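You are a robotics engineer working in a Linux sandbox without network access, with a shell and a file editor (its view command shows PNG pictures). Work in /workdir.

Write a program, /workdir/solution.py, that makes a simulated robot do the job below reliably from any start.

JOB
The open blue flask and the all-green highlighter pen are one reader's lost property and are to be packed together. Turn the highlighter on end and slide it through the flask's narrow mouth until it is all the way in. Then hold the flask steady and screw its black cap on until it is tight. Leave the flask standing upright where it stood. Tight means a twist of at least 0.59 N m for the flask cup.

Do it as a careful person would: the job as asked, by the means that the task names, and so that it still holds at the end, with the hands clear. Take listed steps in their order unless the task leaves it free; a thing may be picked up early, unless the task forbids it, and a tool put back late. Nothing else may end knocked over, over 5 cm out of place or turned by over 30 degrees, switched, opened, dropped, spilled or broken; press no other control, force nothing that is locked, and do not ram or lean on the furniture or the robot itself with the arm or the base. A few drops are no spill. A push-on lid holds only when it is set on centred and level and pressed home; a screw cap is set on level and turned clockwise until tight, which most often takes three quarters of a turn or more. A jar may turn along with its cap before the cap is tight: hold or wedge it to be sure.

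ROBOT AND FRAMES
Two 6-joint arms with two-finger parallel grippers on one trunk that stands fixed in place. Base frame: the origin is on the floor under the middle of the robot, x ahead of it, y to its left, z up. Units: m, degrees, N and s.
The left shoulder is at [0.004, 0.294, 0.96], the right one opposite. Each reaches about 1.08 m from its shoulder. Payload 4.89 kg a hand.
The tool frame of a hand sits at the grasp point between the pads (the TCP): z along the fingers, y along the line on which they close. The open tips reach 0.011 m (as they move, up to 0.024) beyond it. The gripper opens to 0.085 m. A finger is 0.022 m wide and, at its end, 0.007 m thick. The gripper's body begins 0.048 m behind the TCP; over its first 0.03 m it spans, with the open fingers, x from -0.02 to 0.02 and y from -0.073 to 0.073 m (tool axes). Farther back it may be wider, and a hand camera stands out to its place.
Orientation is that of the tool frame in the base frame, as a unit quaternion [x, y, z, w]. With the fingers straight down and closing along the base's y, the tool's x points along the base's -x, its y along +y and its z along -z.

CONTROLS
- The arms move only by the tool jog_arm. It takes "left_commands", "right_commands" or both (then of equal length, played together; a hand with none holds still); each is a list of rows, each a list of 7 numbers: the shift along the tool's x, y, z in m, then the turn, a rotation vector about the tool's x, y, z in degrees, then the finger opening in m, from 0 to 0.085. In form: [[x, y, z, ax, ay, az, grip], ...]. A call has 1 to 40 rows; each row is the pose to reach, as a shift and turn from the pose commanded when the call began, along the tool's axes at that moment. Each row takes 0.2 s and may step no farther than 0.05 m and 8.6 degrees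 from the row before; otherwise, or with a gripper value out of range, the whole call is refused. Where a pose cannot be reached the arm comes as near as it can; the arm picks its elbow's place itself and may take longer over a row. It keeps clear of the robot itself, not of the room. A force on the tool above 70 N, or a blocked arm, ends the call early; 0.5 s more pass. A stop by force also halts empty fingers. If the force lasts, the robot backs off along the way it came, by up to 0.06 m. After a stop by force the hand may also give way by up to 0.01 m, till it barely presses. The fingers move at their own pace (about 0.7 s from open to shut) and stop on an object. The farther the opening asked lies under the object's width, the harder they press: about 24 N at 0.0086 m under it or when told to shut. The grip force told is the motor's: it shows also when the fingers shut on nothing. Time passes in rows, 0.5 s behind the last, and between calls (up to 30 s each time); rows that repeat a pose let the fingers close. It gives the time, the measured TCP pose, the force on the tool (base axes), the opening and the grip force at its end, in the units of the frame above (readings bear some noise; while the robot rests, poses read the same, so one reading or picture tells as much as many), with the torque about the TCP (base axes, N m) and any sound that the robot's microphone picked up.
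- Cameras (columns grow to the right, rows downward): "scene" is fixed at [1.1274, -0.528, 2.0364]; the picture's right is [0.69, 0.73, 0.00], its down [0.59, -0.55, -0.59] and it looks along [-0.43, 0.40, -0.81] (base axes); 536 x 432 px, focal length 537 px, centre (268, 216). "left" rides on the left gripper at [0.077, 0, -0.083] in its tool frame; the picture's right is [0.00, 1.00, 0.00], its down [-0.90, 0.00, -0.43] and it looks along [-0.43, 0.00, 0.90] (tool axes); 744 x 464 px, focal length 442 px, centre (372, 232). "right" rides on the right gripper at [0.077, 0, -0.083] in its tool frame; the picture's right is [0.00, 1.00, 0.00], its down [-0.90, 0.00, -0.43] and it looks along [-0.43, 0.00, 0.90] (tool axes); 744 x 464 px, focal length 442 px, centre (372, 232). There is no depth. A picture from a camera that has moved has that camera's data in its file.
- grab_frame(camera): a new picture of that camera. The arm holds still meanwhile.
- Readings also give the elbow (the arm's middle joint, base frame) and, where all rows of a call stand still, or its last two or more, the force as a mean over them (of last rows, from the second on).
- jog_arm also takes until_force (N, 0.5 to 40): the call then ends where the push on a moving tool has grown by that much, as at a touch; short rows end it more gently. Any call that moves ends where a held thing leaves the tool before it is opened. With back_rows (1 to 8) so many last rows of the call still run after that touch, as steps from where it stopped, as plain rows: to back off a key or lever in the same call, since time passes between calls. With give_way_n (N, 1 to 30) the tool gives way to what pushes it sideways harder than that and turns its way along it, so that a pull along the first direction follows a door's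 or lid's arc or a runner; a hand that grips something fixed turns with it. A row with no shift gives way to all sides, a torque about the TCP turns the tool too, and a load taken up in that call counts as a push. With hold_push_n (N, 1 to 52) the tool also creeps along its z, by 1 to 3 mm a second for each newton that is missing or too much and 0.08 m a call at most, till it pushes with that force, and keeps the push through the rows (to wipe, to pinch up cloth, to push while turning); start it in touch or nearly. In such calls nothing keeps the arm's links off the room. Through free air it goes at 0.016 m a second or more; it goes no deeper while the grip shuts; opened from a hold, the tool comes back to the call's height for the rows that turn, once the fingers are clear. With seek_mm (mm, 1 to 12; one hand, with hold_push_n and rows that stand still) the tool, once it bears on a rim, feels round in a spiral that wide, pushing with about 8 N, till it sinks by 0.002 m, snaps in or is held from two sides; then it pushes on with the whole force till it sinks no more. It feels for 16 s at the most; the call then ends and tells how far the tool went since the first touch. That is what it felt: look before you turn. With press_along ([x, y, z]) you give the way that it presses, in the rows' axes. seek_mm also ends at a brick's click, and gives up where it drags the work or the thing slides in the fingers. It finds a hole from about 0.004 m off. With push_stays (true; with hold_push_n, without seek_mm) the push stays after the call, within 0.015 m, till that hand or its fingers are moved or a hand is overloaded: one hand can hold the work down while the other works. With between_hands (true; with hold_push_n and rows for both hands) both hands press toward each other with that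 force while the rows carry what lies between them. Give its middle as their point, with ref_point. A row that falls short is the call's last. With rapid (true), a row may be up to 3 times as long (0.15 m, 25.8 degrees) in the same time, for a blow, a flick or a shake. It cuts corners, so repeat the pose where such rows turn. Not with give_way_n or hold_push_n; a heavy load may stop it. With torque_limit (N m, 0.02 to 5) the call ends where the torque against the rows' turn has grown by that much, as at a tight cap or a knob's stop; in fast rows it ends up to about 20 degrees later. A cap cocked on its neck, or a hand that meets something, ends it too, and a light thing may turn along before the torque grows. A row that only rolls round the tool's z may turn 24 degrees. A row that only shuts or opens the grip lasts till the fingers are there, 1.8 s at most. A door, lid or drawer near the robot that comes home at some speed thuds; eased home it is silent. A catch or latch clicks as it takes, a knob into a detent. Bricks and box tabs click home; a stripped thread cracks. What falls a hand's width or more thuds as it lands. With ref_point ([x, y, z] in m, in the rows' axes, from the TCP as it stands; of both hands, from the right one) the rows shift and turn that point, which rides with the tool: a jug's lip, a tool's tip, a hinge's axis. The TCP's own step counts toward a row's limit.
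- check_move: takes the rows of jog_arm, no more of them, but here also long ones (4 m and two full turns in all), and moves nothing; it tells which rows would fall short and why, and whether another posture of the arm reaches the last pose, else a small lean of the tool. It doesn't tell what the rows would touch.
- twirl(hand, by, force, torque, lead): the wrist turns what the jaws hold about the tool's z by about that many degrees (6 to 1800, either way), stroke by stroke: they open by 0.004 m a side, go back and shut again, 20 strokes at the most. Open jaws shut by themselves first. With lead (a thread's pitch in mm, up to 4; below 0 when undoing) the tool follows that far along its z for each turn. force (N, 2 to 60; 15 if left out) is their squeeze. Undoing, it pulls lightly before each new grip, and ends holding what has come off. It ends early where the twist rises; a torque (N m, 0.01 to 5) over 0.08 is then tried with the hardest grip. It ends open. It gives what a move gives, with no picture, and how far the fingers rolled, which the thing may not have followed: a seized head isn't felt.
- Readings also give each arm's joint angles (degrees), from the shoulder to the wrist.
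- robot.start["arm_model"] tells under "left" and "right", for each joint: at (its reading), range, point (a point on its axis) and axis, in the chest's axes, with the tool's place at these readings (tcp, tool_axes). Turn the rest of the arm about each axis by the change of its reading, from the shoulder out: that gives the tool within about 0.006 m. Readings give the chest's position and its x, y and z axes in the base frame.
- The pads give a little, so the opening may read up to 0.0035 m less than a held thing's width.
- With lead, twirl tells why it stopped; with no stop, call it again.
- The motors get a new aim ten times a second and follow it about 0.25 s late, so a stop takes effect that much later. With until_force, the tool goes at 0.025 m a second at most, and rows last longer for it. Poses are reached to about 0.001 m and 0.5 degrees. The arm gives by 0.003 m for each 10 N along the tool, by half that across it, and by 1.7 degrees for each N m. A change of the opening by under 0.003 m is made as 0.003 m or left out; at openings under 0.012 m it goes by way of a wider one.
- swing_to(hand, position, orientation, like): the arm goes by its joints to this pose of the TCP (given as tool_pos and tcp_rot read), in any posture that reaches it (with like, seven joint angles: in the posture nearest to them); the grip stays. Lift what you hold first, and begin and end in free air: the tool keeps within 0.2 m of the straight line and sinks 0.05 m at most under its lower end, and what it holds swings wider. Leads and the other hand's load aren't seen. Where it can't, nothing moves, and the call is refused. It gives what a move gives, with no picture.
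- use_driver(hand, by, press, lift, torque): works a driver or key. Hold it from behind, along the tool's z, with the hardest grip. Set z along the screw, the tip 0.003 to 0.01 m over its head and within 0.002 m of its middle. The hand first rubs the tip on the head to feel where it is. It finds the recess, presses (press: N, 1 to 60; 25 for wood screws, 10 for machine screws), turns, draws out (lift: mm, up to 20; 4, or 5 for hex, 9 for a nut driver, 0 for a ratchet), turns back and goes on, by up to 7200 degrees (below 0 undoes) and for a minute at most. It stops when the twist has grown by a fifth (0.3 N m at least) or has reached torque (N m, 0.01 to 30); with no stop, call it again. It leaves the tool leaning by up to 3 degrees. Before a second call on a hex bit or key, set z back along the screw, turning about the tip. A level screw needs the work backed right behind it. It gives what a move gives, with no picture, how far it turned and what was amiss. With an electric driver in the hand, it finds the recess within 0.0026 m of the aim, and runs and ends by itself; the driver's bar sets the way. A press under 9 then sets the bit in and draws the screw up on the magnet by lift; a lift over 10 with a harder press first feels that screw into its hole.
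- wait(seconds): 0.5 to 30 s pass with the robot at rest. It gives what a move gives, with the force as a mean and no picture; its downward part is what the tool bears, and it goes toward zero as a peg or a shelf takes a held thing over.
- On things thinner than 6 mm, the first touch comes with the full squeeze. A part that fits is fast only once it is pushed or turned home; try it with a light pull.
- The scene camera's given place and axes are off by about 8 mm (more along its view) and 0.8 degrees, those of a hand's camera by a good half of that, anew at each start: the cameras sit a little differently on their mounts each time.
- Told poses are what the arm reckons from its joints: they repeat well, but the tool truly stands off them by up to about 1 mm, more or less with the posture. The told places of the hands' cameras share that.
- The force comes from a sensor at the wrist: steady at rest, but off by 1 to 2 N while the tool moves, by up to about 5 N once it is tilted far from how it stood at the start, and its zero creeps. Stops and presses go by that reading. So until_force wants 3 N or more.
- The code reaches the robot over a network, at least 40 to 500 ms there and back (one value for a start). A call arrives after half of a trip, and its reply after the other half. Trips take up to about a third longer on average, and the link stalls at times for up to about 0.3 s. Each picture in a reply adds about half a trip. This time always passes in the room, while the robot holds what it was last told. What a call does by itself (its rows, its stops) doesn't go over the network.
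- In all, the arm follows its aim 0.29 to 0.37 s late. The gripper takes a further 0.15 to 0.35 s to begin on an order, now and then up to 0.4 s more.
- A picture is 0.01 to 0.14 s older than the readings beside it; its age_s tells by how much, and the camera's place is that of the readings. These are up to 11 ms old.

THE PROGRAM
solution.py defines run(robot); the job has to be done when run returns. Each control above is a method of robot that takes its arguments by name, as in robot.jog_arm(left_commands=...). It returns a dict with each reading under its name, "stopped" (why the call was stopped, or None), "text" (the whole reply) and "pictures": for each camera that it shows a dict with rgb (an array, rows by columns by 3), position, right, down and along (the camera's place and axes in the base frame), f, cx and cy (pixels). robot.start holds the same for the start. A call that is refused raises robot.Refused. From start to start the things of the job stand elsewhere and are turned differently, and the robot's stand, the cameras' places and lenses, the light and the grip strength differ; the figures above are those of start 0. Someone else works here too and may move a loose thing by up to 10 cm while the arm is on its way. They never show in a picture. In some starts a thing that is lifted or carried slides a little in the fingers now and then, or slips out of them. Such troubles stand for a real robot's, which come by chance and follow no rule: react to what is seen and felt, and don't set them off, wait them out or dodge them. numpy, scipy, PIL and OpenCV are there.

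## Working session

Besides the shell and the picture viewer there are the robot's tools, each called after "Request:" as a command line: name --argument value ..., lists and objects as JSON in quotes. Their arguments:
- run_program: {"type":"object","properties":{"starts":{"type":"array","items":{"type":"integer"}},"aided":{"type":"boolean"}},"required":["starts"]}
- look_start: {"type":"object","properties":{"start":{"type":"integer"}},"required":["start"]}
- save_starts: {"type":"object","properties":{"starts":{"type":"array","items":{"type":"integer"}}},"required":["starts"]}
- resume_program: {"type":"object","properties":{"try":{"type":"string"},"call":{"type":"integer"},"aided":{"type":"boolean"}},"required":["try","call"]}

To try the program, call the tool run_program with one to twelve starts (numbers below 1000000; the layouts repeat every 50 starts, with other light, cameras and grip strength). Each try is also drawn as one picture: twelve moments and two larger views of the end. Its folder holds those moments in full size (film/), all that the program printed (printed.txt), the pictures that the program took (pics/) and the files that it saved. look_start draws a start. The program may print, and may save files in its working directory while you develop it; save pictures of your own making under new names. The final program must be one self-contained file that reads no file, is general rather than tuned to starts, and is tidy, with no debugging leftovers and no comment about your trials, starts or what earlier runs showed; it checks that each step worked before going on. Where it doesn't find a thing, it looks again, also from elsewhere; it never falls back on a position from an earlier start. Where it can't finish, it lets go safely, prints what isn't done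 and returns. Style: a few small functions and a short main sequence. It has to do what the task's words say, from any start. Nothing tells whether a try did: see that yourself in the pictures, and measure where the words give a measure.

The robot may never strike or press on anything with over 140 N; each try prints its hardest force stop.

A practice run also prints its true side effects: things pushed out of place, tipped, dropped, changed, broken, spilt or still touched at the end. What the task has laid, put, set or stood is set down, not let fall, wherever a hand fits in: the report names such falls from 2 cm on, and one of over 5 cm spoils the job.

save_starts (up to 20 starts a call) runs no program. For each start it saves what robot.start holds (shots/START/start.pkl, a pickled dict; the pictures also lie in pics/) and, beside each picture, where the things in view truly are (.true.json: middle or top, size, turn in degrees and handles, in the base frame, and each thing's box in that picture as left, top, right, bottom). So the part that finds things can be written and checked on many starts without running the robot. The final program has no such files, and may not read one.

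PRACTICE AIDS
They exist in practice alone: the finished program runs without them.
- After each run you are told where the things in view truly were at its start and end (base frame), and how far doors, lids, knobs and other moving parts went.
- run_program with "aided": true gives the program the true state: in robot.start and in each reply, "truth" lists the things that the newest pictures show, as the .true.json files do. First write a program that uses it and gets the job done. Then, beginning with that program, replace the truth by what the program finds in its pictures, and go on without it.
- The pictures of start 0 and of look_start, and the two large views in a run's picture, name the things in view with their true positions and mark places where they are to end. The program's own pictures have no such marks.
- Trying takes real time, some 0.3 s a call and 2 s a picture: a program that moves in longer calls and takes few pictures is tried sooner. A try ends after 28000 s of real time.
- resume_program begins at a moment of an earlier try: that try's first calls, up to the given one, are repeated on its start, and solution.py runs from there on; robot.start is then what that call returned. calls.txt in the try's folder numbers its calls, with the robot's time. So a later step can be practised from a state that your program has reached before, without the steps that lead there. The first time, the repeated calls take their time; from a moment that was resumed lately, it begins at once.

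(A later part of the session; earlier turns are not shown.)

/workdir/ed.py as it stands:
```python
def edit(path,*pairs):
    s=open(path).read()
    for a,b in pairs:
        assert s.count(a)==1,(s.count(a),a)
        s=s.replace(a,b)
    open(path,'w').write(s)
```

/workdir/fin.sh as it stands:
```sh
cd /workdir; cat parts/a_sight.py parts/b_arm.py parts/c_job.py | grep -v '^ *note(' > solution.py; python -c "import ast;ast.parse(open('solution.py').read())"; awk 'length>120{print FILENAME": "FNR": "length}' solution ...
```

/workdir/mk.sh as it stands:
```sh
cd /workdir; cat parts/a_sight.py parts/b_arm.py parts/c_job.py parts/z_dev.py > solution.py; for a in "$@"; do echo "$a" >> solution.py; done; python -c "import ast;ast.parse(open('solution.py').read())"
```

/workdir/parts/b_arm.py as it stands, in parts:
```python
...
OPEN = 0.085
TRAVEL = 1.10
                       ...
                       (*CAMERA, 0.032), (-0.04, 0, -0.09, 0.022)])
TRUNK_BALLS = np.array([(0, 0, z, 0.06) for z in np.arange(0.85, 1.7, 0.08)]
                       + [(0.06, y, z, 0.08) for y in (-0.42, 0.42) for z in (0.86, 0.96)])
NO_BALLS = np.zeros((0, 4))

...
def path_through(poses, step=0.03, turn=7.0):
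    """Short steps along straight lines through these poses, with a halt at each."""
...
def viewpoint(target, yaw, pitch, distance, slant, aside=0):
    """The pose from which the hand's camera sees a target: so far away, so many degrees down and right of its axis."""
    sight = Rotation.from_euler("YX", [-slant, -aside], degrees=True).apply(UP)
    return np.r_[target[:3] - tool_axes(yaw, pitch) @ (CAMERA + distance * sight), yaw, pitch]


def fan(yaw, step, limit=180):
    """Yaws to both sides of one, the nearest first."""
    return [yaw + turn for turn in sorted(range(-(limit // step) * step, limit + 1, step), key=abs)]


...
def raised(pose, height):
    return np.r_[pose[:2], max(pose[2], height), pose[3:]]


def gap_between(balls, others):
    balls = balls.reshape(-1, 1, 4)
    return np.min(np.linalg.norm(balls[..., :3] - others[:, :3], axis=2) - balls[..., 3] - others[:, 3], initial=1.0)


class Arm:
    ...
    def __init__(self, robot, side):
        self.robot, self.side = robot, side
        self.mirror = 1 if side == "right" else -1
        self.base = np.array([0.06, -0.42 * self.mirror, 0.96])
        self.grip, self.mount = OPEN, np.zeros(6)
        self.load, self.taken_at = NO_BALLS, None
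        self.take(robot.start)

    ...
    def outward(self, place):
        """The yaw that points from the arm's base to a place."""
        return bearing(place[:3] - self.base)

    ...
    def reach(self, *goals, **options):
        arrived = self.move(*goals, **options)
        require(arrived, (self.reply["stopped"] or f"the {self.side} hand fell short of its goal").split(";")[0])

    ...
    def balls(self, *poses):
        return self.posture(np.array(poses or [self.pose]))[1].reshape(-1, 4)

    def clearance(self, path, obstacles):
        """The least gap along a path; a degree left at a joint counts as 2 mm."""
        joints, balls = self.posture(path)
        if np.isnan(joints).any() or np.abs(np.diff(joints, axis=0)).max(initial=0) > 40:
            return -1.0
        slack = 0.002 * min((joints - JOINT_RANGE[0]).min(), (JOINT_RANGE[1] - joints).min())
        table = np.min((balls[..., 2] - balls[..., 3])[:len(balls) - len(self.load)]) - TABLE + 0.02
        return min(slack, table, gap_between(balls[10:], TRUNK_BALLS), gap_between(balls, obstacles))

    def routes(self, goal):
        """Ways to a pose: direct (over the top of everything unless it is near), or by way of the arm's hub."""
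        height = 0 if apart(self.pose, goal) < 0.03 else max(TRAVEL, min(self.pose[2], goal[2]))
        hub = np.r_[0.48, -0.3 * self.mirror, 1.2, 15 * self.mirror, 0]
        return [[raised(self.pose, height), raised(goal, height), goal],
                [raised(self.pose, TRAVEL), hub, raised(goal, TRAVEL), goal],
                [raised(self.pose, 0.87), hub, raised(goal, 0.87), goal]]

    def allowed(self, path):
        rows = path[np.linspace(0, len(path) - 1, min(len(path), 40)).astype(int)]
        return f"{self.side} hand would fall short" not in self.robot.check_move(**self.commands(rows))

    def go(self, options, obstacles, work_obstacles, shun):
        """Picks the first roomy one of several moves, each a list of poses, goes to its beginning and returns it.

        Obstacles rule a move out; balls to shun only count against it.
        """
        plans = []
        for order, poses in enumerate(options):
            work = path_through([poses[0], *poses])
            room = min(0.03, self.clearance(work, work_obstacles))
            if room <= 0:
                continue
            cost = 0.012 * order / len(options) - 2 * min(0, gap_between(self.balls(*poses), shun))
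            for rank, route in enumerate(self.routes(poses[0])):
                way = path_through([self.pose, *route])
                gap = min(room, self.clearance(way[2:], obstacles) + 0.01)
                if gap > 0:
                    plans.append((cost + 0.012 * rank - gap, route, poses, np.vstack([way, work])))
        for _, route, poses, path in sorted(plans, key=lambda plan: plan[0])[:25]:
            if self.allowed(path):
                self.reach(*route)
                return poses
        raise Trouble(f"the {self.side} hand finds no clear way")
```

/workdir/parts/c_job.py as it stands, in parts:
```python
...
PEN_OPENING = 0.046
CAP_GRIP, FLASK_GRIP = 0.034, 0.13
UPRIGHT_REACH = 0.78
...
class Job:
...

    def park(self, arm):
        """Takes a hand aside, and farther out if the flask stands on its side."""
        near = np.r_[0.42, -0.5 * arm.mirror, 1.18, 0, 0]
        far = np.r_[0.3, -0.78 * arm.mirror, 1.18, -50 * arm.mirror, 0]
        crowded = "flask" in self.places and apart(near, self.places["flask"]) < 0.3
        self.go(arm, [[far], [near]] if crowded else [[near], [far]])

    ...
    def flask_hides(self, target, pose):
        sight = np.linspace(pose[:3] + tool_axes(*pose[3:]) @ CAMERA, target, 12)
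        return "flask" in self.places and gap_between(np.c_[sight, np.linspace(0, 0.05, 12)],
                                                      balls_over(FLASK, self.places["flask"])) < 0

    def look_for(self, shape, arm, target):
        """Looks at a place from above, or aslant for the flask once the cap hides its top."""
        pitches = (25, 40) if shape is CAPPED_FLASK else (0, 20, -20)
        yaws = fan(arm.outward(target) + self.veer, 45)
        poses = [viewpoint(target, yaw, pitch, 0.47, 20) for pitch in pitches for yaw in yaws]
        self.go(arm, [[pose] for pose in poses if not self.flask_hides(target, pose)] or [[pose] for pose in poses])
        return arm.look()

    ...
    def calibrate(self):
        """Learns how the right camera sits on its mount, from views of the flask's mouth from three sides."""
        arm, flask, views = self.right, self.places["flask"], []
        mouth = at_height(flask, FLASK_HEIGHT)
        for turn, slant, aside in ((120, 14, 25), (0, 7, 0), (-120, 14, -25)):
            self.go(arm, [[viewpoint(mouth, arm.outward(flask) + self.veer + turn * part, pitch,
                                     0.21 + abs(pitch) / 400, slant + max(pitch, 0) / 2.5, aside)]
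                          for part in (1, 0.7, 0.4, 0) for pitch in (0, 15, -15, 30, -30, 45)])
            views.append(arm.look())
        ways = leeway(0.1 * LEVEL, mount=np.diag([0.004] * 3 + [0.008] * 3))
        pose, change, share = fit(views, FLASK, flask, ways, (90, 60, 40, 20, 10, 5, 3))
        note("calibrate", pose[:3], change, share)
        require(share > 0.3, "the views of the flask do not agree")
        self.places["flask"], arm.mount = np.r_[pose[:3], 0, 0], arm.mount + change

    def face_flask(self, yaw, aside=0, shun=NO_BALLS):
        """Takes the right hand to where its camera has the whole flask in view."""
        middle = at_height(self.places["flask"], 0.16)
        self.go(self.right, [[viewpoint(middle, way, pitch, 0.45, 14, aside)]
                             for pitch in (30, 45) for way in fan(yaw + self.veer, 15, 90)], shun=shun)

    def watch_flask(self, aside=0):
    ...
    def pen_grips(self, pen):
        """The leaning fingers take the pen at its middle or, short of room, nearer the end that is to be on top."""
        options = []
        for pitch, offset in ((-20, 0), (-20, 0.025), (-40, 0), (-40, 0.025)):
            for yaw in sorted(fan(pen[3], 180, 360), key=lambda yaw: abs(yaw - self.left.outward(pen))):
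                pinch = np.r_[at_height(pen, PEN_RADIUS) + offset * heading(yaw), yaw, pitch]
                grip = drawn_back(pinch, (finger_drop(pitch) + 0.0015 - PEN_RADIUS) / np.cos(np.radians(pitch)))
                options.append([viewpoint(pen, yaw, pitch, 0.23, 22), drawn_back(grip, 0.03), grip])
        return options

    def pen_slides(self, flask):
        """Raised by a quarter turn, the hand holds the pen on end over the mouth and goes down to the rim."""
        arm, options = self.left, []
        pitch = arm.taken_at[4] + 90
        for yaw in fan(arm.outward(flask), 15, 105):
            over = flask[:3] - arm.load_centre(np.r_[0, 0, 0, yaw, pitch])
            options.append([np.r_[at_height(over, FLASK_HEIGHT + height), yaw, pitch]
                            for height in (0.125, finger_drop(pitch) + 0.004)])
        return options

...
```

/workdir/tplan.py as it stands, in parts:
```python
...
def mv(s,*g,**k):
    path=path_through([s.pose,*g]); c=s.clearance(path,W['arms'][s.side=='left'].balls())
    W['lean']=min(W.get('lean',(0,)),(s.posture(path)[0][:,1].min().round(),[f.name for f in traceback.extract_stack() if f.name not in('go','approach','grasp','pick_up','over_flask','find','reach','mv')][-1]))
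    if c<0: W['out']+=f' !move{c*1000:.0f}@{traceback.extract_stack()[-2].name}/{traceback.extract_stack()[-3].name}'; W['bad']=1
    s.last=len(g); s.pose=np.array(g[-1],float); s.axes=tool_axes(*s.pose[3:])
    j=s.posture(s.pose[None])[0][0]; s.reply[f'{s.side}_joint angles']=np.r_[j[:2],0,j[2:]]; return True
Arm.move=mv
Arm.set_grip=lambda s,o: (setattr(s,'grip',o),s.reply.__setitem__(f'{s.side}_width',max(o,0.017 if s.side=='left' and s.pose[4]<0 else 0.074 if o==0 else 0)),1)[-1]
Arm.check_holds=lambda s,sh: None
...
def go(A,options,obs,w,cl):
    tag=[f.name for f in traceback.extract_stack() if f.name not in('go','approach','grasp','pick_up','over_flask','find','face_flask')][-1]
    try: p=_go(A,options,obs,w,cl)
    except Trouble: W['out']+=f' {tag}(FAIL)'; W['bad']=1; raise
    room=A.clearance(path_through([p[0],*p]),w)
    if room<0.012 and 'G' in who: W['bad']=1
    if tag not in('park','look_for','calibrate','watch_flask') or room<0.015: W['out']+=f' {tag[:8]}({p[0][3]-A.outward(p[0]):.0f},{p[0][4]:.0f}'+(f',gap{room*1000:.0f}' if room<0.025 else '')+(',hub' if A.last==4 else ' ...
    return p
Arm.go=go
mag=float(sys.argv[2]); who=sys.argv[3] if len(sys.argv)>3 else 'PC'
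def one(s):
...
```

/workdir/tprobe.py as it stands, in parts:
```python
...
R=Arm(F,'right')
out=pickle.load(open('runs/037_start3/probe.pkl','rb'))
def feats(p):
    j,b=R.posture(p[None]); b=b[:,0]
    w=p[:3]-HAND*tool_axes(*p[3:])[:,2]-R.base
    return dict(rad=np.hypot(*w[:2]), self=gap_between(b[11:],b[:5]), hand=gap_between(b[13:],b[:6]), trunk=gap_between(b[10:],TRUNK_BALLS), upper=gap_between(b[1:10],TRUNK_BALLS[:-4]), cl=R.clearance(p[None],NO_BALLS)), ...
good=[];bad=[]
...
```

View /workdir/m.png

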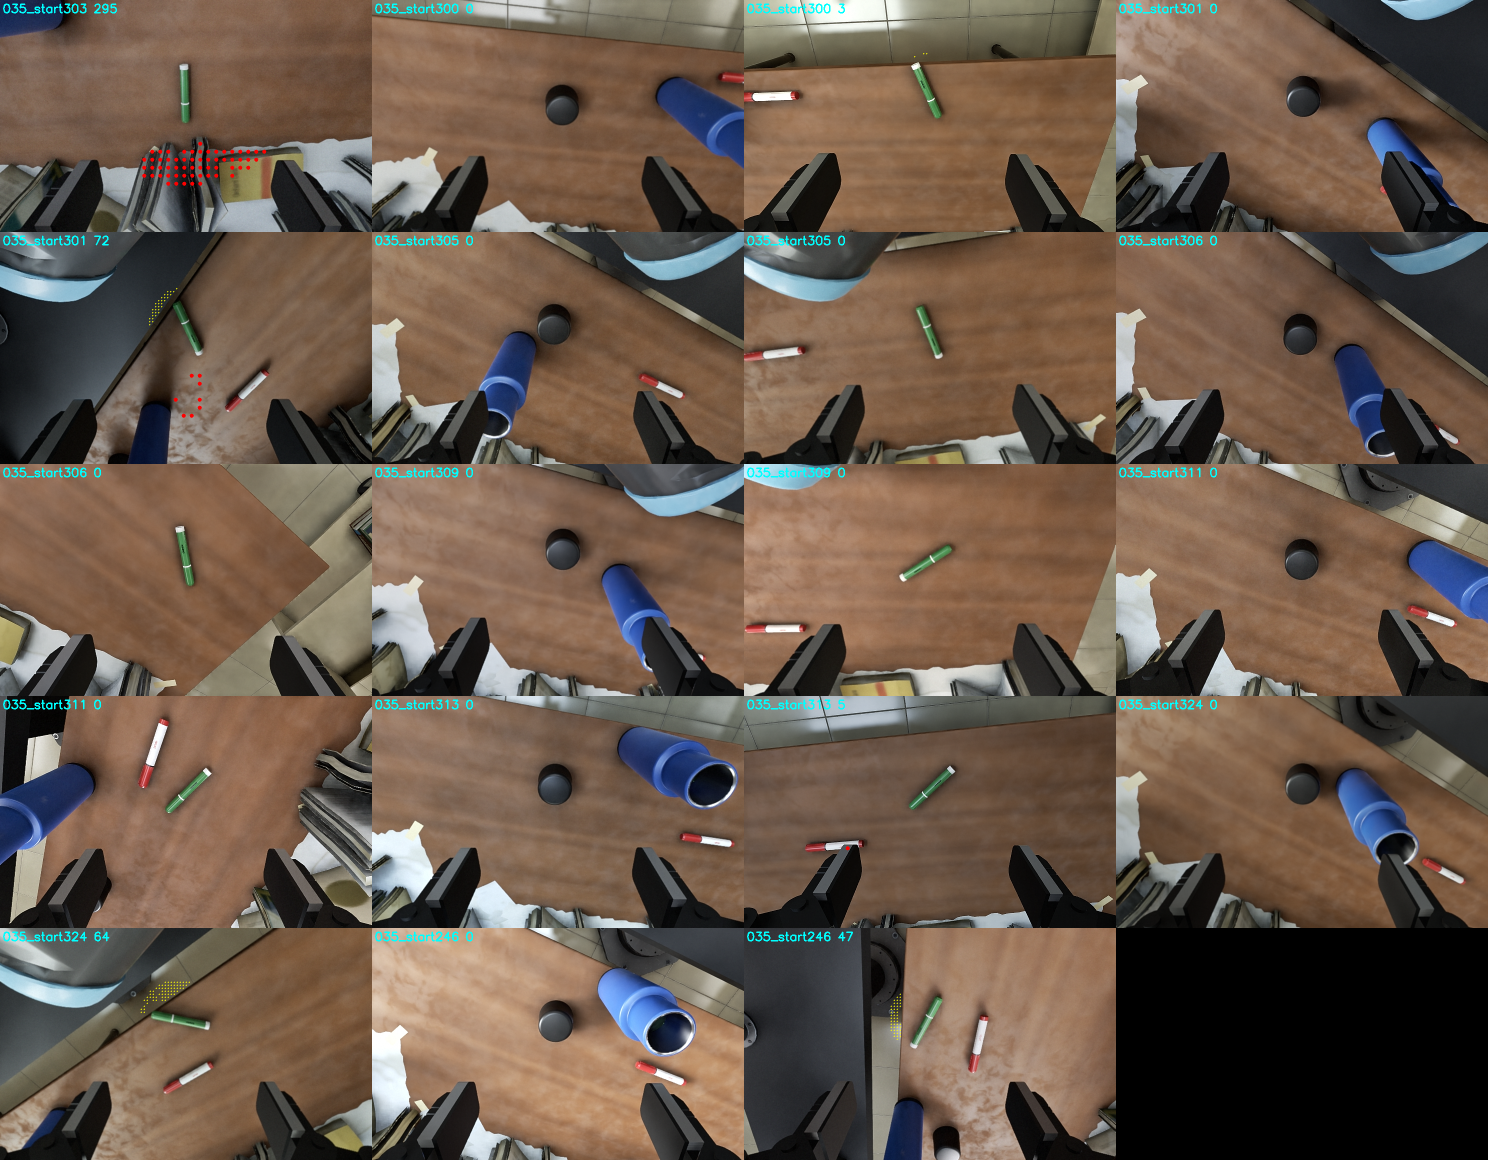

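```bash
cd /workdir && cat > /tmp/e.py <<'EOF'
import sys; sys.path.insert(0,'/workdir')
from ed import edit
edit('parts/b_arm.py',
('''TRUNK_BALLS = np.array([(0, 0, z, 0.06) for z in np.arange(0.85, 1.7, 0.08)]
                       + [(0.06, y, z, 0.08) for y in (-0.42, 0.42) for z in (0.86, 0.96)])
''','''TRUNK_BALLS = np.array([(-0.13, 0, z, 0.07) for z in np.arange(0.85, 1.7, 0.05)]
                       + [(0.06, y, z, 0.08) for y in (-0.42, 0.42) for z in (0.86, 0.96)])
'''),
('''    balls = balls.reshape(-1, 1, 4)
    return np.min(np.linalg.norm(balls[..., :3] - others[:, :3], axis=2) - balls[..., 3] - others[:, 3], initial=1.0)
''','''    between = np.linalg.norm(balls[..., None, :3] - others[..., :3], axis=-1)
    return np.min(between - balls[..., None, 3] - others[..., 3], initial=1.0)
'''),
('''        self.grip, self.mount = OPEN''','''        self.hub = np.r_[0.48, -0.3 * self.mirror, 1.2, 15 * self.mirror, 0]
        self.grip, self.mount = OPEN'''),
('''        return min(slack, table, gap_between(balls[10:], TRUNK_BALLS), gap_between(balls, obstacles))
''','''        own_arm = gap_between(balls[13:], balls[:6].swapaxes(0, 1)) - 0.025
        return min(slack, table, own_arm, gap_between(balls[4:], TRUNK_BALLS), gap_between(balls, obstacles))

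    def has_way_out(self, pose):
        return self.clearance(path_through([pose, self.hub]), NO_BALLS) > 0
'''),
('''        hub = np.r_[0.48, -0.3 * self.mirror, 1.2, 15 * self.mirror, 0]
        return [[raised(self.pose, height), raised(goal, height), goal],
                [raised(self.pose, TRAVEL), hub, raised(goal, TRAVEL), goal],
                [raised(self.pose, 0.87), hub, raised(goal, 0.87), goal]]
''','''        return [[raised(self.pose, height), raised(goal, height), goal],
                [raised(self.pose, TRAVEL), self.hub, raised(goal, TRAVEL), goal],
                [raised(self.pose, 0.87), self.hub, raised(goal, 0.87), goal]]

    def follow(self, route, shun):
        """Goes along a route; where it ends among balls to shun, its last leg stops at a touch."""
        if gap_between(self.balls(route[-1]), shun) > 0:
            self.reach(*route)
        else:
            self.reach(*route[:-1])
            self.reach(route[-1], until_force=6)
'''),
('''                self.reach(*route)
                return poses
''','''                self.follow(route, shun)
                return poses
'''))
edit('parts/c_job.py',
('''    def park(self, arm):
''','''    def go_to_look(self, arm, poses, shun=NO_BALLS):
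        self.go(arm, [[pose] for pose in poses if arm.has_way_out(pose)], shun=shun)

    def park(self, arm):
'''),
('''        self.go(arm, [[pose] for pose in poses if not self.flask_hides(target, pose)] or [[pose] for pose in poses])
''','''        self.go_to_look(arm, [pose for pose in poses if not self.flask_hides(target, pose)] or poses)
'''),
('''            self.go(arm, [[viewpoint(mouth, arm.outward(flask) + self.veer + turn * part, pitch,
                                     0.21 + abs(pitch) / 400, slant + max(pitch, 0) / 2.5, aside)]
                          for part in (1, 0.7, 0.4, 0) for pitch in (0, 15, -15, 30, -30, 45)])
''','''            self.go_to_look(arm, [viewpoint(mouth, arm.outward(flask) + self.veer + turn * part, pitch,
                                            0.21 + abs(pitch) / 400, slant + max(pitch, 0) / 2.5, aside)
                                  for part in (1, 0.7, 0.4, 0) for pitch in (0, 15, -15, 30, -30, 45)])
'''),
('''        self.go(self.right, [[viewpoint(middle, way, pitch, 0.45, 14, aside)]
                             for pitch in (30, 45) for way in fan(yaw + self.veer, 15, 90)], shun=shun)
''','''        self.go_to_look(self.right, [viewpoint(middle, way, pitch, 0.45, 14, aside)
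                                     for pitch in (30, 45) for way in fan(yaw + self.veer, 15, 90)], shun)
'''))
EOF
python /tmp/e.py && sed -i '/^print(.====.)/,$d' tprobe.py && sed -i "s/^def feats(p):/def feats(p):\n    global TRUNK_BALLS/" tprobe.py && cat >> tprobe.py <<'EOF'
print('missed',len(B),'false',np.mean([R.clearance(p[None],NO_BALLS)<=0 for p in good[::3]]))
EOF
python tprobe.py | sed -n '/----/,$p' | cut -c1-400
sed -i "s/'over_flask','find','face_flask')\]\[-1\]/'over_flask','find','go_to_look','follow')][-1]/; s/'find','reach','mv')/'find','reach','mv','follow','go_to_look')/" tplan.py
for v in 0 -25 25 -50; do echo V $v; V=$v OMP_NUM_THREADS=1 python tplan.py 1 0 P; done
```

```text
----
[(-69, 151, 56), (-51, 139, 26), (-46, 160, 19), (-45, 145, 25), (-41, 147, 26), (-25, 106, 257), (-23, 88, 252), (5, 92, 278)]
[-72.45  -62.662 -57.51  -42.231 -30.358]
missed 8 false 0.009708737864077669
V 0
V -25
V 25
V -50
```

```bash
cd /workdir && python tprobe.py | sed 's/np.float64//g' | head -10 | cut -c1-220; for s in 2 3; do for v in 0 -25 25 -50; do echo V $v; V=$v OMP_NUM_THREADS=1 python tplan.py $s 0.1 PC; done; done 2>&1 | cut -c1-200
```

```text
9578 82
[  0.306  -0.345   0.929 -97.536 -26.553] the arm would meet the robot's body {'rad': (0.235), 'self': (0.026), 'hand': (0.026), 'trunk': (0.094), 'upper': (0.023), 'cl': (0.001)} [-43. -41. 147.  90.  69.  52.]
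[  0.206  -0.446   0.984  97.553 -29.146] the arm would meet the robot's body {'rad': (0.159), 'self': (0.056), 'hand': (0.056), 'trunk': (0.009), 'upper': (0.054), 'cl': (0.009)} [ -22.  -69.  151.   97.  115. -123.]
[  0.067  -0.147   1.269 130.979 -13.324] the arm would meet the robot's body {'rad': (0.316), 'self': (0.252), 'hand': (0.252), 'trunk': (0.064), 'upper': (0.28), 'cl': (0.064)} [ 70. -23.  88.  58. 102. -60.]
[ 0.102 -0.093  1.229  4.398 38.14 ] the arm would meet the robot's body {'rad': (0.334), 'self': (0.257), 'hand': (0.314), 'trunk': (0.006), 'upper': (0.287), 'cl': (0.006)} [ 85. -25. 106.  88. 128.  78.]
[  0.075  -0.263   0.98   38.093 -15.255] the arm would meet the robot's body {'rad': (0.206), 'self': (0.026), 'hand': (0.026), 'trunk': (0.036), 'upper': (0.217), 'cl': (0.001)} [ 31. -51. 139.  73.  92.  -7.]
[  0.242  -0.008   1.107 -53.472  36.872] the arm would meet the other arm {'rad': (0.537), 'self': (0.278), 'hand': (0.325), 'trunk': (0.118), 'upper': (0.211), 'cl': (0.097)} [ 65.   5.  92.  77. 122. 125.]
[ 0.211 -0.218  0.927  4.802 28.371] the arm would meet the robot's body {'rad': (0.196), 'self': (0.019), 'hand': (0.059), 'trunk': (0.008), 'upper': (0.225), 'cl': (0.008)} [ 37. -46. 160. 138. 104.  29.]
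[  0.186  -0.33    0.94   37.921 -17.48 ] the arm would meet the robot's body {'rad': (0.227), 'self': (0.025), 'hand': (0.025), 'trunk': (0.022), 'upper': (0.158), 'cl': (0.0)} [  0. -45. 145.  86. 101. -36.]
rad [0.135 0.141 0.157 0.235 0.298]
V 0
V -25
V 25
V -50
V 0
38 F[0.76 0.01] p ack_pen(FAIL) the left hand finds no clear way P[ 0.82  0.21 -6.75] C[ 0.82 -0.34  0.    0.  ] LEAN -20.0 look_for
V -25
38 F[0.76 0.01] p ack_pen(FAIL) the left hand finds no clear way P[ 0.82  0.21 -6.75] C[ 0.82 -0.34  0.    0.  ] LEAN -20.0 look_for
V 25
 5 F[ 0.41 -0.34] (-19,-10,gap12) !move-5@reach/follow face_fla(133,30,gap5) hold_fla(-0,70) line_cap(-34,-10,gap18) face_fla(106,30) face_fla(56,30) face_fla(129,30) LEAN -49.0 face_flask
38 F[0.76 0.01] p ack_pen(FAIL) the left hand finds no clear way P[ 0.82  0.21 -6.75] C[ 0.82 -0.34  0.    0.  ] LEAN -20.0 look_for
V -50
38 F[0.76 0.01] p ack_pen(FAIL) the left hand finds no clear way P[ 0.82  0.21 -6.75] C[ 0.82 -0.34  0.    0.  ] LEAN -20.0 look_for
```

```bash
cd /workdir && cat > /tmp/e.py <<'EOF'
import sys; sys.path.insert(0,'/workdir')
from ed import edit
edit('parts/c_job.py',
('''        for pitch, offset in ((-20, 0), (-20, 0.025), (-40, 0), (-40, 0.025)):
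''','''        for pitch, offset in PEN_SLANTS:
'''),
('''CAP_GRIP, FLASK_GRIP''','''PEN_SLANTS = ((-20, 0), (-20, 0.025), (-40, 0), (-40, 0.025), (20, 0), (20, -0.025))  # pitch, offset along the pen
CAP_GRIP, FLASK_GRIP'''),
('''        pitch = arm.taken_at[4] + 90
        for yaw in fan(arm.outward(flask), 15, 105):
''','''        pitch = arm.taken_at[4] - 90 * np.sign(arm.taken_at[4])
        facing = [arm.outward(flask) + turn for turn in ((0,) if pitch > 0 else (180, -180))]
        for yaw in np.transpose([fan(yaw, 15, 105) for yaw in facing]).flat:
'''))
EOF
python /tmp/e.py && sed -i "s/0.017 if s.side=='left' and s.pose\[4\]<0 else/0.017 if s.side=='left' and s.pose[4]<25 else/" tplan.py && sed -i "s/^mag=float/if 'Z' in sys.argv[3]: PEN_SLANTS=PEN_SLANTS[4:]\nmag=float/" tplan.py && sed -i "s/^    if tag not in('park'.*W\['out'\]+=/    if tag not in('park','look_for','calibrate','face_flask') or room<0.015: W['out']+=/" tplan.py; V=0 OMP_NUM_THREADS=1 python tplan.py 3 0.1 PC; V=0 OMP_NUM_THREADS=1 python tplan.py 3 0.1 PCA 38;  V=0 OMP_NUM_THREADS=1 python tplan.py 1 0 ZA | cut -c1-120 | head -50
```

```text
38 F[0.76 0.01] p ack_pen(9,20) slide_pe(149,-70) hold_fla(-0,70) cap_flas(0,15) line_cap(-39,15,gap18) LEAN -22.0 hold_flask
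 0 F[ 0.73 -0.1 ]  pack_pen(26,20) slide_pe(149,-70) hold_fla(17,70) cap_flas(0,0) line_cap(-19,0,gap18) LEAN -23.0 hold
 1 F[ 0.3  -0.03]  pack_pen(FAIL) the left hand finds no clear way P[  0.23   0.2  150.  ] C[ 0.33 -0.24  0.    0.  ] LE
 2 F[ 0.35 -0.07]  pack_pen(50,20,gap22) slide_pe(164,-70) hold_fla(35,70) cap_flas(0,0) line_cap(-36,0,gap18) LEAN -56.
 3 F[ 0.38 -0.08]  pack_pen(97,20) slide_pe(164,-70) hold_fla(-18,70) cap_flas(0,-10) line_cap(-72,-10,gap18) LEAN -58.0
 4 F[ 0.33 -0.15]  pack_pen(-141,20,gap15) slide_pe(165,-70) cap_flas(84,10,gap19) hold_fla(0,70) line_cap(-75,10,gap18)
 5 F[ 0.41 -0.34]  pack_pen(FAIL) the left hand finds no clear way P[   0.35    0.38 -168.  ] C[ 0.32 -0.29  0.    0.  ]
 6 F[ 0.31 -0.11]  pack_pen(189,20,gap5) slide_pe(164,-70) hold_fla(-52,70) cap_flas(-57,-10) line_cap(-132,-10,gap18) L
 7 F[ 0.4  -0.19]  pack_pen(62,20) slide_pe(149,-70) hold_fla(0,70) cap_flas(-0,-10) line_cap(-52,-10,gap18) LEAN -65.0 
 8 F[ 0.73 -0.11]  pack_pen(83,20) slide_pe(149,-70) hold_fla(17,70) cap_flas(-0,0) line_cap(-19,0,gap18) LEAN -23.0 hol
 9 F[ 0.36 -0.2 ]  pack_pen(133,20) slide_pe(149,-70) hold_fla(0,70) cap_flas(19,-10) line_cap(-51,-10,gap18) LEAN -60.0
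10 F[ 0.47 -0.06]  pack_pen(-8,20) slide_pe(149,-70) hold_fla(-17,70) cap_flas(0,0) line_cap(-74,0,gap18) LEAN -41.0 cap
11 F[ 0.27 -0.04]  pack_pen(-83,20) slide_pe(149,-70) hold_fla(-53,70) cap_flas(0,-10) line_cap(-133,-10,gap18) LEAN -60
12 F[ 0.62 -0.05]  pack_pen(44,20,gap18) slide_pe(149,-70) hold_fla(17,70) cap_flas(0,0) line_cap(-19,0,gap18) LEAN -38.
13 F[ 0.72 -0.15]  pack_pen(-48,20) slide_pe(-134,-70) hold_fla(17,70) cap_flas(0,0) line_cap(-19,0,gap18) LEAN -23.0 ho
14 F[ 0.29 -0.12]  pack_pen(-111,20) slide_pe(164,-70) hold_fla(-52,70) cap_flas(0,0) line_cap(-134,0,gap18) LEAN -56.0 
15 F[ 0.38 -0.01]  pack_pen(FAIL) the left hand finds no clear way P[  0.26   0.18 155.  ] C[ 0.31 -0.35  0.    0.  ] LE
16 F[ 0.27 -0.09]  pack_pen(7,20,gap17) slide_pe(164,-70) hold_fla(-52,70) cap_flas(0,0) line_cap(-134,0,gap18) LEAN -60
17 F[ 0.82 -0.14]  pack_pen(40,20) slide_pe(149,-70) hold_fla(17,70) cap_flas(-0,15) line_cap(-19,15,gap18) LEAN -21.0 h
18 F[ 0.4  -0.23]  pack_pen(-144,20,gap9) slide_pe(149,-70) cap_flas(0,-10,gap23) hold_fla(0,70) line_cap(-52,-10,gap18)
19 F[ 0.42 -0.14]  pack_pen(-100,20) slide_pe(149,-70) cap_flas(0,0) hold_fla(-17,70) line_cap(-73,0,gap18) LEAN -50.0 f
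20 F[ 0.22 -0.09]  pack_pen(33,20,gap9) slide_pe(164,-70) hold_fla(-53,70) cap_flas(0,-10) line_cap(-155,-10,gap18) LEAN
21 F[ 0.37 -0.14]  pack_pen(-80,20) slide_pe(149,-70) hold_fla(0,70) cap_flas(-0,-10) line_cap(-71,-10,gap18) LEAN -57.0
22 F[0.28 0.03] p ack_pen(-142,20,gap15) slide_pe(133,-70) hold_fla(-71,70) cap_flas(-0,0) line_cap(-158,0,gap18) LEAN -
23 F[ 0.38 -0.07]  pack_pen(175,20) slide_pe(164,-70) hold_fla(35,70) cap_flas(-0,-10) line_cap(-35,-10,gap18) LEAN -59.
24 F[ 0.32 -0.15]  pack_pen(-112,20,gap19) slide_pe(149,-70) cap_flas(123,10) hold_fla(0,70) line_cap(-75,10,gap18) LEAN
25 F[ 0.66 -0.23]  pack_pen(34,20) slide_pe(149,-70) hold_fla(-17,70) cap_flas(-0,0) line_cap(-56,0,gap18) LEAN -30.0 fa
26 F[ 0.77 -0.28]  pack_pen(48,20) slide_pe(149,-70) hold_fla(16,70) cap_flas(0,0) line_cap(-19,0,gap18) LEAN -22.0 hold
27 F[ 0.43 -0.21]  pack_pen(-82,20) slide_pe(149,-70) hold_fla(0,70) cap_flas(0,-10) line_cap(-52,-10,gap18) LEAN -47.0 
28 F[ 0.71 -0.16]  pack_pen(40,20) slide_pe(149,-70) hold_fla(17,70) cap_flas(0,0) line_cap(-19,0,gap18) LEAN -23.0 hold
29 F[ 0.42 -0.27]  pack_pen(132,20) slide_pe(149,-70) cap_flas(-84,10,gap19) hold_fla(0,70) line_cap(-55,10,gap18) LEAN 
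30 F[ 0.42 -0.04]  pack_pen(25,20,gap12) slide_pe(164,-70) hold_fla(35,70) cap_flas(0,-10) line_cap(-36,-10,gap18) LEAN 
31 F[ 0.58 -0.11]  pack_pen(36,20,gap21) slide_pe(149,-70) hold_fla(-17,70) cap_flas(-0,0) line_cap(-56,0,gap18) LEAN -3
32 F[ 0.74 -0.15]  pack_pen(-82,20) slide_pe(149,-70) hold_fla(17,70) cap_flas(0,0) line_cap(-19,0,gap18) LEAN -22.0 hol
33 F[ 0.36 -0.04]  pack_pen(95,20,gap10) slide_pe(164,-70) hold_fla(35,70) cap_flas(0,-10) line_cap(-35,-10,gap18) LEAN 
34 F[ 0.35 -0.02]  pack_pen(-93,20) slide_pe(164,-70) hold_fla(36,70) cap_flas(-0,-10) line_cap(-35,-10,gap18) LEAN -62.
35 F[ 0.85 -0.05]  pack_pen(-30,20) slide_pe(-134,-70) hold_fla(17,70) cap_flas(0,15) line_cap(-19,15,gap18) LEAN -20.0 
36 F[ 0.31 -0.18]  pack_pen(189,20,gap12) slide_pe(165,-70,gap25) cap_flas(126,20) hold_fla(0,70) line_cap(-77,20,gap18)
37 F[0.43 0.32] p ack_pen(28,20,gap12) slide_pe(133,-70) hold_fla(-73,70,hub) cap_flas(105,15) line_cap(-78,15,gap18) LE
38 F[0.76 0.01] p ack_pen(-84,20) slide_pe(-134,-70) hold_fla(-0,70) cap_flas(0,15) line_cap(-39,15,gap18) LEAN -22.0 ho
39 F[0.31 0.04] p ack_pen(-115,20) slide_pe(133,-70) hold_fla(-71,70) cap_flas(0,-10) line_cap(-134,-10,gap18) LEAN -58.
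40 F[ 0.66 -0.12]  pack_pen(-79,20) slide_pe(149,-70) hold_fla(17,70) cap_flas(0,0) line_cap(-19,0,gap18) LEAN -25.0 hol
41 F[ 0.47 -0.12]  pack_pen(-141,20,gap22) slide_pe(149,-70) hold_fla(-17,70) cap_flas(-0,0) line_cap(-74,0,gap18) LEAN 
42 F[ 0.34 -0.19]  pack_pen(164,20) slide_pe(149,-70) hold_fla(0,70) cap_flas(-18,-20) line_cap(-68,-20,gap18) LEAN -61.
43 F[ 0.4  -0.04]  pack_pen(-13,20,gap14) slide_pe(164,-70) hold_fla(35,70) cap_flas(0,-20) line_cap(-35,-20,gap18) LEAN
44 F[ 0.77 -0.26]  pack_pen(35,20) slide_pe(149,-70) hold_fla(16,70) cap_flas(60,0) line_cap(-19,0,gap18) LEAN -22.0 hol
45 F[0.77 0.08] p ack_pen(56,20) slide_pe(149,-70) hold_fla(0,70) cap_flas(0,15) line_cap(0,15,gap18) LEAN -22.0 hold_fl
46 F[ 0.26 -0.21]  pack_pen(-58,20) slide_pe(149,-70) cap_flas(104,10) hold_fla(0,70) line_cap(-73,10,gap18) LEAN -64.0 
47 F[ 0.42 -0.08]  pack_pen(188,20,gap13) slide_pe(165,-70) hold_fla(-18,70) cap_flas(0,-10) line_cap(-72,-10,gap18) LEA
48 F[ 0.42 -0.22]  pack_pen(115,20) slide_pe(149,-70) hold_fla(-0,70) cap_flas(-0,-20) line_cap(-51,-20,gap18) LEAN -48.
49 F[ 0.4  -0.02]  pack_pen(182,20,gap16) slide_pe(164,-70) hold_fla(35,70) cap_flas(0,-10) line_cap(-35,-10,gap18) LEAN
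```

```bash
cd /workdir && sh mk.sh "PEN_SLANTS=PEN_SLANTS[4:]" && tail -3 solution.py
```

```text
    finally:
        pickle.dump(LOG, open('log.pkl', 'wb'))
PEN_SLANTS=PEN_SLANTS[4:]
```

Request:
run_program --starts '[400,413,422,437]' --aided true

```text
start 400: the program ran to its end; ended at 342 s after 168 calls; force stops 0; side effects: none; picture: runs/038_start400/film.png
truly, at the start (base frame, m): highlighter middle [0.684, 0.388, 0.758], turned 21.0 degrees; vacuum flask middle [0.729, -0.105, 0.876], turned 155.0 degrees
truly, at the end (base frame, m): highlighter middle [0.726, -0.096, 0.819], turned -63.0 degrees; vacuum flask middle [0.729, -0.106, 0.876], turned 155.0 degrees
Trouble: the highlighter has been moved
Done: the highlighter is in the flask and the cap is tight at 0.76 N m.

start 413: the program ran to its end; ended at 286 s after 143 calls; force stops 0; side effects: none; picture: runs/038_start413/film.png
truly, at the start (base frame, m): highlighter middle [0.79, 0.34, 0.758], turned -51.0 degrees; vacuum flask middle [0.719, -0.147, 0.876], turned 82.0 degrees
truly, at the end (base frame, m): highlighter middle [0.721, -0.146, 0.819], turned 1.0 degrees; vacuum flask middle [0.72, -0.146, 0.876], turned 78.0 degrees
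Done: the highlighter is in the flask and the cap is tight at 0.76 N m.

start 422: the program ran to its end; ended at 275 s after 144 calls; force stops 0; side effects: none; picture: runs/038_start422/film.png
truly, at the start (base frame, m): highlighter middle [0.383, 0.365, 0.758], turned -146.0 degrees; vacuum flask middle [0.277, 0.028, 0.876], turned -61.0 degrees
truly, at the end (base frame, m): highlighter middle [0.275, 0.024, 0.819], turned -106.0 degrees; vacuum flask middle [0.277, 0.028, 0.876], turned -62.0 degrees
Done: the highlighter is in the flask and the cap is tight at 0.72 N m.

start 437: the program ran to its end; ended at 291 s after 147 calls; force stops 0; side effects: none; picture: runs/038_start437/film.png
truly, at the start (base frame, m): highlighter middle [0.404, 0.563, 0.758], turned 47.0 degrees; vacuum flask middle [0.428, 0.323, 0.876], turned 68.0 degrees
truly, at the end (base frame, m): highlighter middle [0.428, 0.322, 0.819], turned -69.0 degrees; vacuum flask middle [0.428, 0.324, 0.876], turned 67.0 degrees
Done: the highlighter is in the flask and the cap is tight at 0.72 N m.
```

```bash
cd /workdir && for r in runs/038_*; do echo $r; grep -E "hang|grasp high|go left approach|T held high|check_move" $r/notes.txt | cut -c1-130 | head -9; done; sh mk.sh
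```

```text
runs/038_start400
[22|46] go left approach [ 0.645  0.375  0.869 20.731 20.   ]
[49|101] go left approach [ 0.679  0.309  0.869  7.684 20.   ]
[53|111]   T held highlighter [14.9762 -1.0475 15.4715] tilt 26 pitch 20.2 z 0.759
[53|111] grasp highlighter 0.0167
[59|126] go left approach [  0.722  -0.087   1.128 111.882 -69.773]
[61|126] hang [0.4237 0.9309 8.5089] [1.2976 0.5191 0.    ] 0.8833
[82|172] go left approach [  0.647  -0.07    0.911 -23.083  70.   ]
[101|215] STOP stopped in row 4 (right hand): the force on the tool changed by as much as 
runs/038_start413
[22|45] go left approach [  0.76    0.379   0.869 -50.86   20.   ]
[26|54]   T held highlighter [ 8.127  -0.2812 17.1459] tilt 1 pitch 20.3 z 0.759
[26|54] grasp highlighter 0.0164
[32|70] go left approach [   0.699   -0.148    1.128 -175.707  -69.704]
[34|70] hang [0.1659 1.026  3.9154] [ 0.0061 -0.0816  0.    ] 0.7917
[55|117] go left approach [  0.638  -0.107   0.911 -25.654  70.   ]
[74|158] STOP stopped in row 4 (right hand): the force on the tool changed by as much as 
runs/038_start422
[24|46] go left approach [   0.431    0.39     0.869 -145.083   20.   ]
[27|49] go left approach [   0.413    0.387    0.869 -145.359   20.   ]
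[31|57]   T held highlighter [14.16   -0.0763 14.7346] tilt 0 pitch 20.1 z 0.759
[31|57] grasp highlighter 0.0168
[37|75] go left approach [  0.282   0.046   1.128  73.956 -69.921]
[39|75] hang [0.9494 3.865  8.7272] [ 1.7228 -0.4989  0.    ] 0.6417
[59|115] go left approach [   0.323    0.104    0.911 -121.064   70.   ]
[78|155] STOP stopped in row 4 (right hand): the force on the tool changed by as much as 
runs/038_start437
[23|41] go left approach [ 0.373  0.525  0.869 47.218 20.   ]
[27|49]   T held highlighter [ 5.5258  0.4702 17.7892] tilt 0 pitch 20.2 z 0.759
[27|49] grasp highlighter 0.0156
[34|66] go left approach [  0.417   0.339   1.128 120.196 -69.848]
[36|66] hang [-0.9126  3.1366  0.6371] [0.3649 0.2136 0.    ] 0.8417
[56|111] go left approach [  0.404   0.41    0.911 -74.674  70.   ]
[76|157] STOP stopped in row 4 (right hand): the force on the tool changed by as much as 
```

View /workdir/runs/038_start422/film.png

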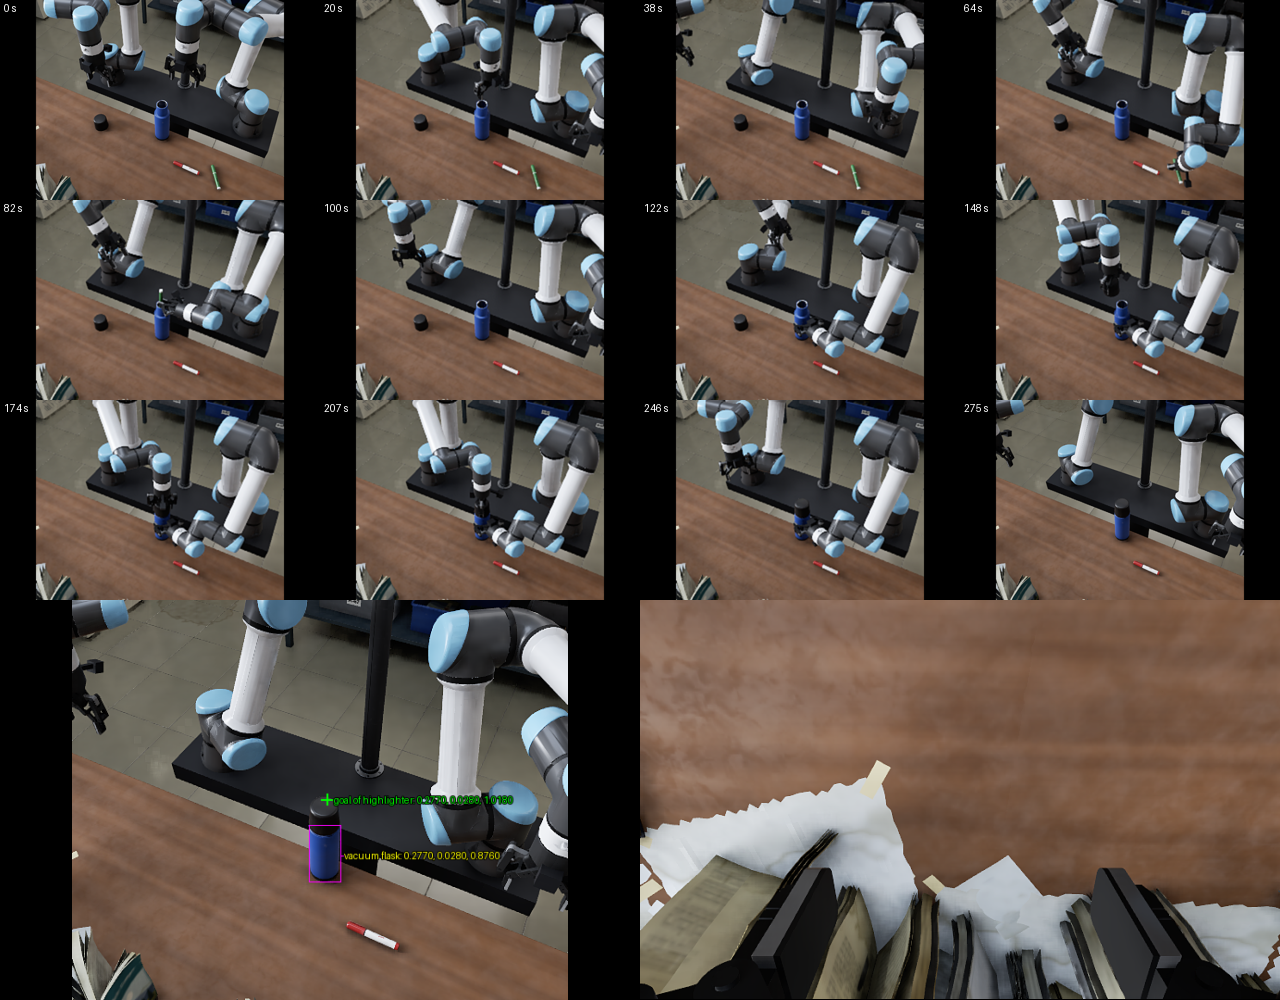

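Request:
resume_program --try "035_start303" --call 50 --aided true

```text
start 303: the program ran to its end; ended at 513 s after 199 calls; force stops 0; side effects: none; picture: runs/039_start303/film.png
truly, at the start (base frame, m): highlighter middle [0.417, 0.374, 0.758], turned 81.0 degrees; vacuum flask middle [0.379, -0.081, 0.876], turned 34.0 degrees
truly, at the end (base frame, m): highlighter middle [0.38, -0.081, 0.819], turned -155.0 degrees; vacuum flask middle [0.381, -0.079, 0.876], turned 31.0 degrees
Trouble: stopped in row 4 (right hand): the held thing left the tool
Done: the highlighter is in the flask and the cap is tight at 0.68 N m.
```

Request:
run_program --starts '[320,436,446,405,411,414,416,439,442,404,429]' --aided true

```text
start 320: the program ran to its end; ended at 474 s after 218 calls; force stops 0; side effects: none; picture: runs/040_start320/film.png
truly, at the start (base frame, m): highlighter middle [0.417, 0.463, 0.758], turned 35.0 degrees; vacuum flask middle [0.218, -0.085, 0.876], turned 119.0 degrees
truly, at the end (base frame, m): highlighter middle [0.219, -0.08, 0.819], turned -93.0 degrees; vacuum flask middle [0.221, -0.083, 0.876], turned 113.0 degrees
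Trouble: the cap is not seen to sit right
Done: the highlighter is in the flask and the cap is tight at 0.94 N m.

start 436: the program ran to its end; ended at 376 s after 173 calls; force stops 0; side effects: none; picture: runs/040_start436/film.png
truly, at the start (base frame, m): highlighter middle [0.308, 0.297, 0.758], turned 164.0 degrees; vacuum flask middle [0.311, -0.183, 0.876], turned -38.0 degrees
truly, at the end (base frame, m): highlighter middle [0.317, -0.194, 0.819], turned 117.0 degrees; vacuum flask middle [0.312, -0.181, 0.876], turned -42.0 degrees; flask cup middle [0.312, -0.181, 0.982], turned 95.0 degrees
Trouble: the highlighter has been moved
Done: the highlighter is in the flask and the cap is tight at 0.69 N m.

start 446: the program ran to its end; ended at 333 s after 172 calls; force stops 0; side effects: none; picture: runs/040_start446/film.png
truly, at the start (base frame, m): highlighter middle [0.287, 0.028, 0.758], turned 68.0 degrees; vacuum flask middle [0.261, -0.212, 0.876], turned -1.0 degrees; marker pen middle [0.4, -0.009, 0.759], turned -90.0 degrees
truly, at the end (base frame, m): highlighter middle [0.258, -0.221, 0.819], turned -102.0 degrees; vacuum flask middle [0.261, -0.212, 0.876], turned -1.0 degrees; flask cup middle [0.261, -0.212, 0.982], turned 125.0 degrees
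Trouble: the highlighter has been moved
Done: the highlighter is in the flask and the cap is tight at 0.70 N m.

start 405: the program ran to its end; ended at 292 s after 141 calls; force stops 0; side effects: none; picture: runs/040_start405/film.png
truly, at the start (base frame, m): highlighter middle [0.349, 0.376, 0.758], turned -168.0 degrees; vacuum flask middle [0.413, -0.344, 0.876], turned 171.0 degrees
truly, at the end (base frame, m): highlighter middle [0.412, -0.346, 0.819], turned -100.0 degrees; vacuum flask middle [0.413, -0.343, 0.876], turned 169.0 degrees
Done: the highlighter is in the flask and the cap is tight at 0.66 N m.

start 411: the program ran to its end; ended at 306 s after 140 calls; force stops 0; side effects: none; picture: runs/040_start411/film.png
truly, at the start (base frame, m): highlighter middle [0.473, 0.086, 0.758], turned -116.0 degrees; vacuum flask middle [0.273, -0.043, 0.876], turned -33.0 degrees
truly, at the end (base frame, m): highlighter middle [0.273, -0.042, 0.819], turned -93.0 degrees; vacuum flask middle [0.275, -0.042, 0.876], turned -34.0 degrees
Done: the highlighter is in the flask and the cap is tight at 0.86 N m.

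start 414: the program ran to its end; ended at 294 s after 142 calls; force stops 0; side effects: none; picture: runs/040_start414/film.png
truly, at the start (base frame, m): highlighter middle [0.31, 0.26, 0.758], turned -134.0 degrees; vacuum flask middle [0.289, -0.12, 0.876], turned 107.0 degrees; marker pen middle [0.4, 0.047, 0.759], turned -90.0 degrees
truly, at the end (base frame, m): highlighter middle [0.289, -0.125, 0.819], turned -74.0 degrees; vacuum flask middle [0.289, -0.119, 0.876], turned 106.0 degrees; flask cup middle [0.289, -0.119, 0.982], turned 163.0 degrees
Done: the highlighter is in the flask and the cap is tight at 0.66 N m.

start 416: the program ran to its end; ended at 283 s after 142 calls; force stops 0; side effects: none; picture: runs/040_start416/film.png
truly, at the start (base frame, m): highlighter middle [0.306, 0.097, 0.758], turned -47.0 degrees; vacuum flask middle [0.274, -0.089, 0.876], turned -63.0 degrees
truly, at the end (base frame, m): highlighter middle [0.275, -0.094, 0.819], turned -61.0 degrees; vacuum flask middle [0.275, -0.09, 0.876], turned -62.0 degrees
Done: the highlighter is in the flask and the cap is tight at 0.67 N m.

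start 439: the program ran to its end; ended at 287 s after 143 calls; force stops 0; side effects: none; picture: runs/040_start439/film.png
truly, at the start (base frame, m): highlighter middle [0.358, 0.375, 0.758], turned 66.0 degrees; vacuum flask middle [0.31, 0.04, 0.876], turned -101.0 degrees
truly, at the end (base frame, m): highlighter middle [0.312, 0.04, 0.819], turned -97.0 degrees; vacuum flask middle [0.31, 0.04, 0.876], turned -101.0 degrees
Done: the highlighter is in the flask and the cap is tight at 0.71 N m.

start 442: the program ran to its end; ended at 360 s after 169 calls; force stops 0; side effects: none; picture: runs/040_start442/film.png
truly, at the start (base frame, m): highlighter middle [0.365, 0.207, 0.758], turned -53.0 degrees; vacuum flask middle [0.341, -0.191, 0.876], turned -65.0 degrees
truly, at the end (base frame, m): highlighter middle [0.352, -0.2, 0.819], turned -41.0 degrees; vacuum flask middle [0.342, -0.191, 0.876], turned -66.0 degrees; flask cup middle [0.342, -0.191, 0.982], turned -135.0 degrees
Trouble: stopped in row 6 (left hand): the held thing left the tool
Done: the highlighter is in the flask and the cap is tight at 0.67 N m.

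start 404: the program ran to its end; ended at 296 s after 143 calls; force stops 0; side effects: none; picture: runs/040_start404/film.png
truly, at the start (base frame, m): highlighter middle [0.375, 0.389, 0.758], turned -141.0 degrees; vacuum flask middle [0.326, -0.147, 0.876], turned 140.0 degrees
truly, at the end (base frame, m): highlighter middle [0.327, -0.154, 0.819], turned -61.0 degrees; vacuum flask middle [0.327, -0.146, 0.876], turned 140.0 degrees; flask cup middle [0.327, -0.146, 0.982], turned 130.0 degrees
Done: the highlighter is in the flask and the cap is tight at 0.77 N m.

start 429: the program ran to its end; ended at 281 s after 146 calls; force stops 0; side effects: none; picture: runs/040_start429/film.png
truly, at the start (base frame, m): highlighter middle [0.398, 0.403, 0.758], turned 122.0 degrees; vacuum flask middle [0.421, -0.272, 0.876], turned 149.0 degrees
truly, at the end (base frame, m): highlighter middle [0.413, -0.264, 0.819], turned -69.0 degrees; vacuum flask middle [0.42, -0.275, 0.876], turned 144.0 degrees
Done: the highlighter is in the flask and the cap is tight at 0.72 N m.
```

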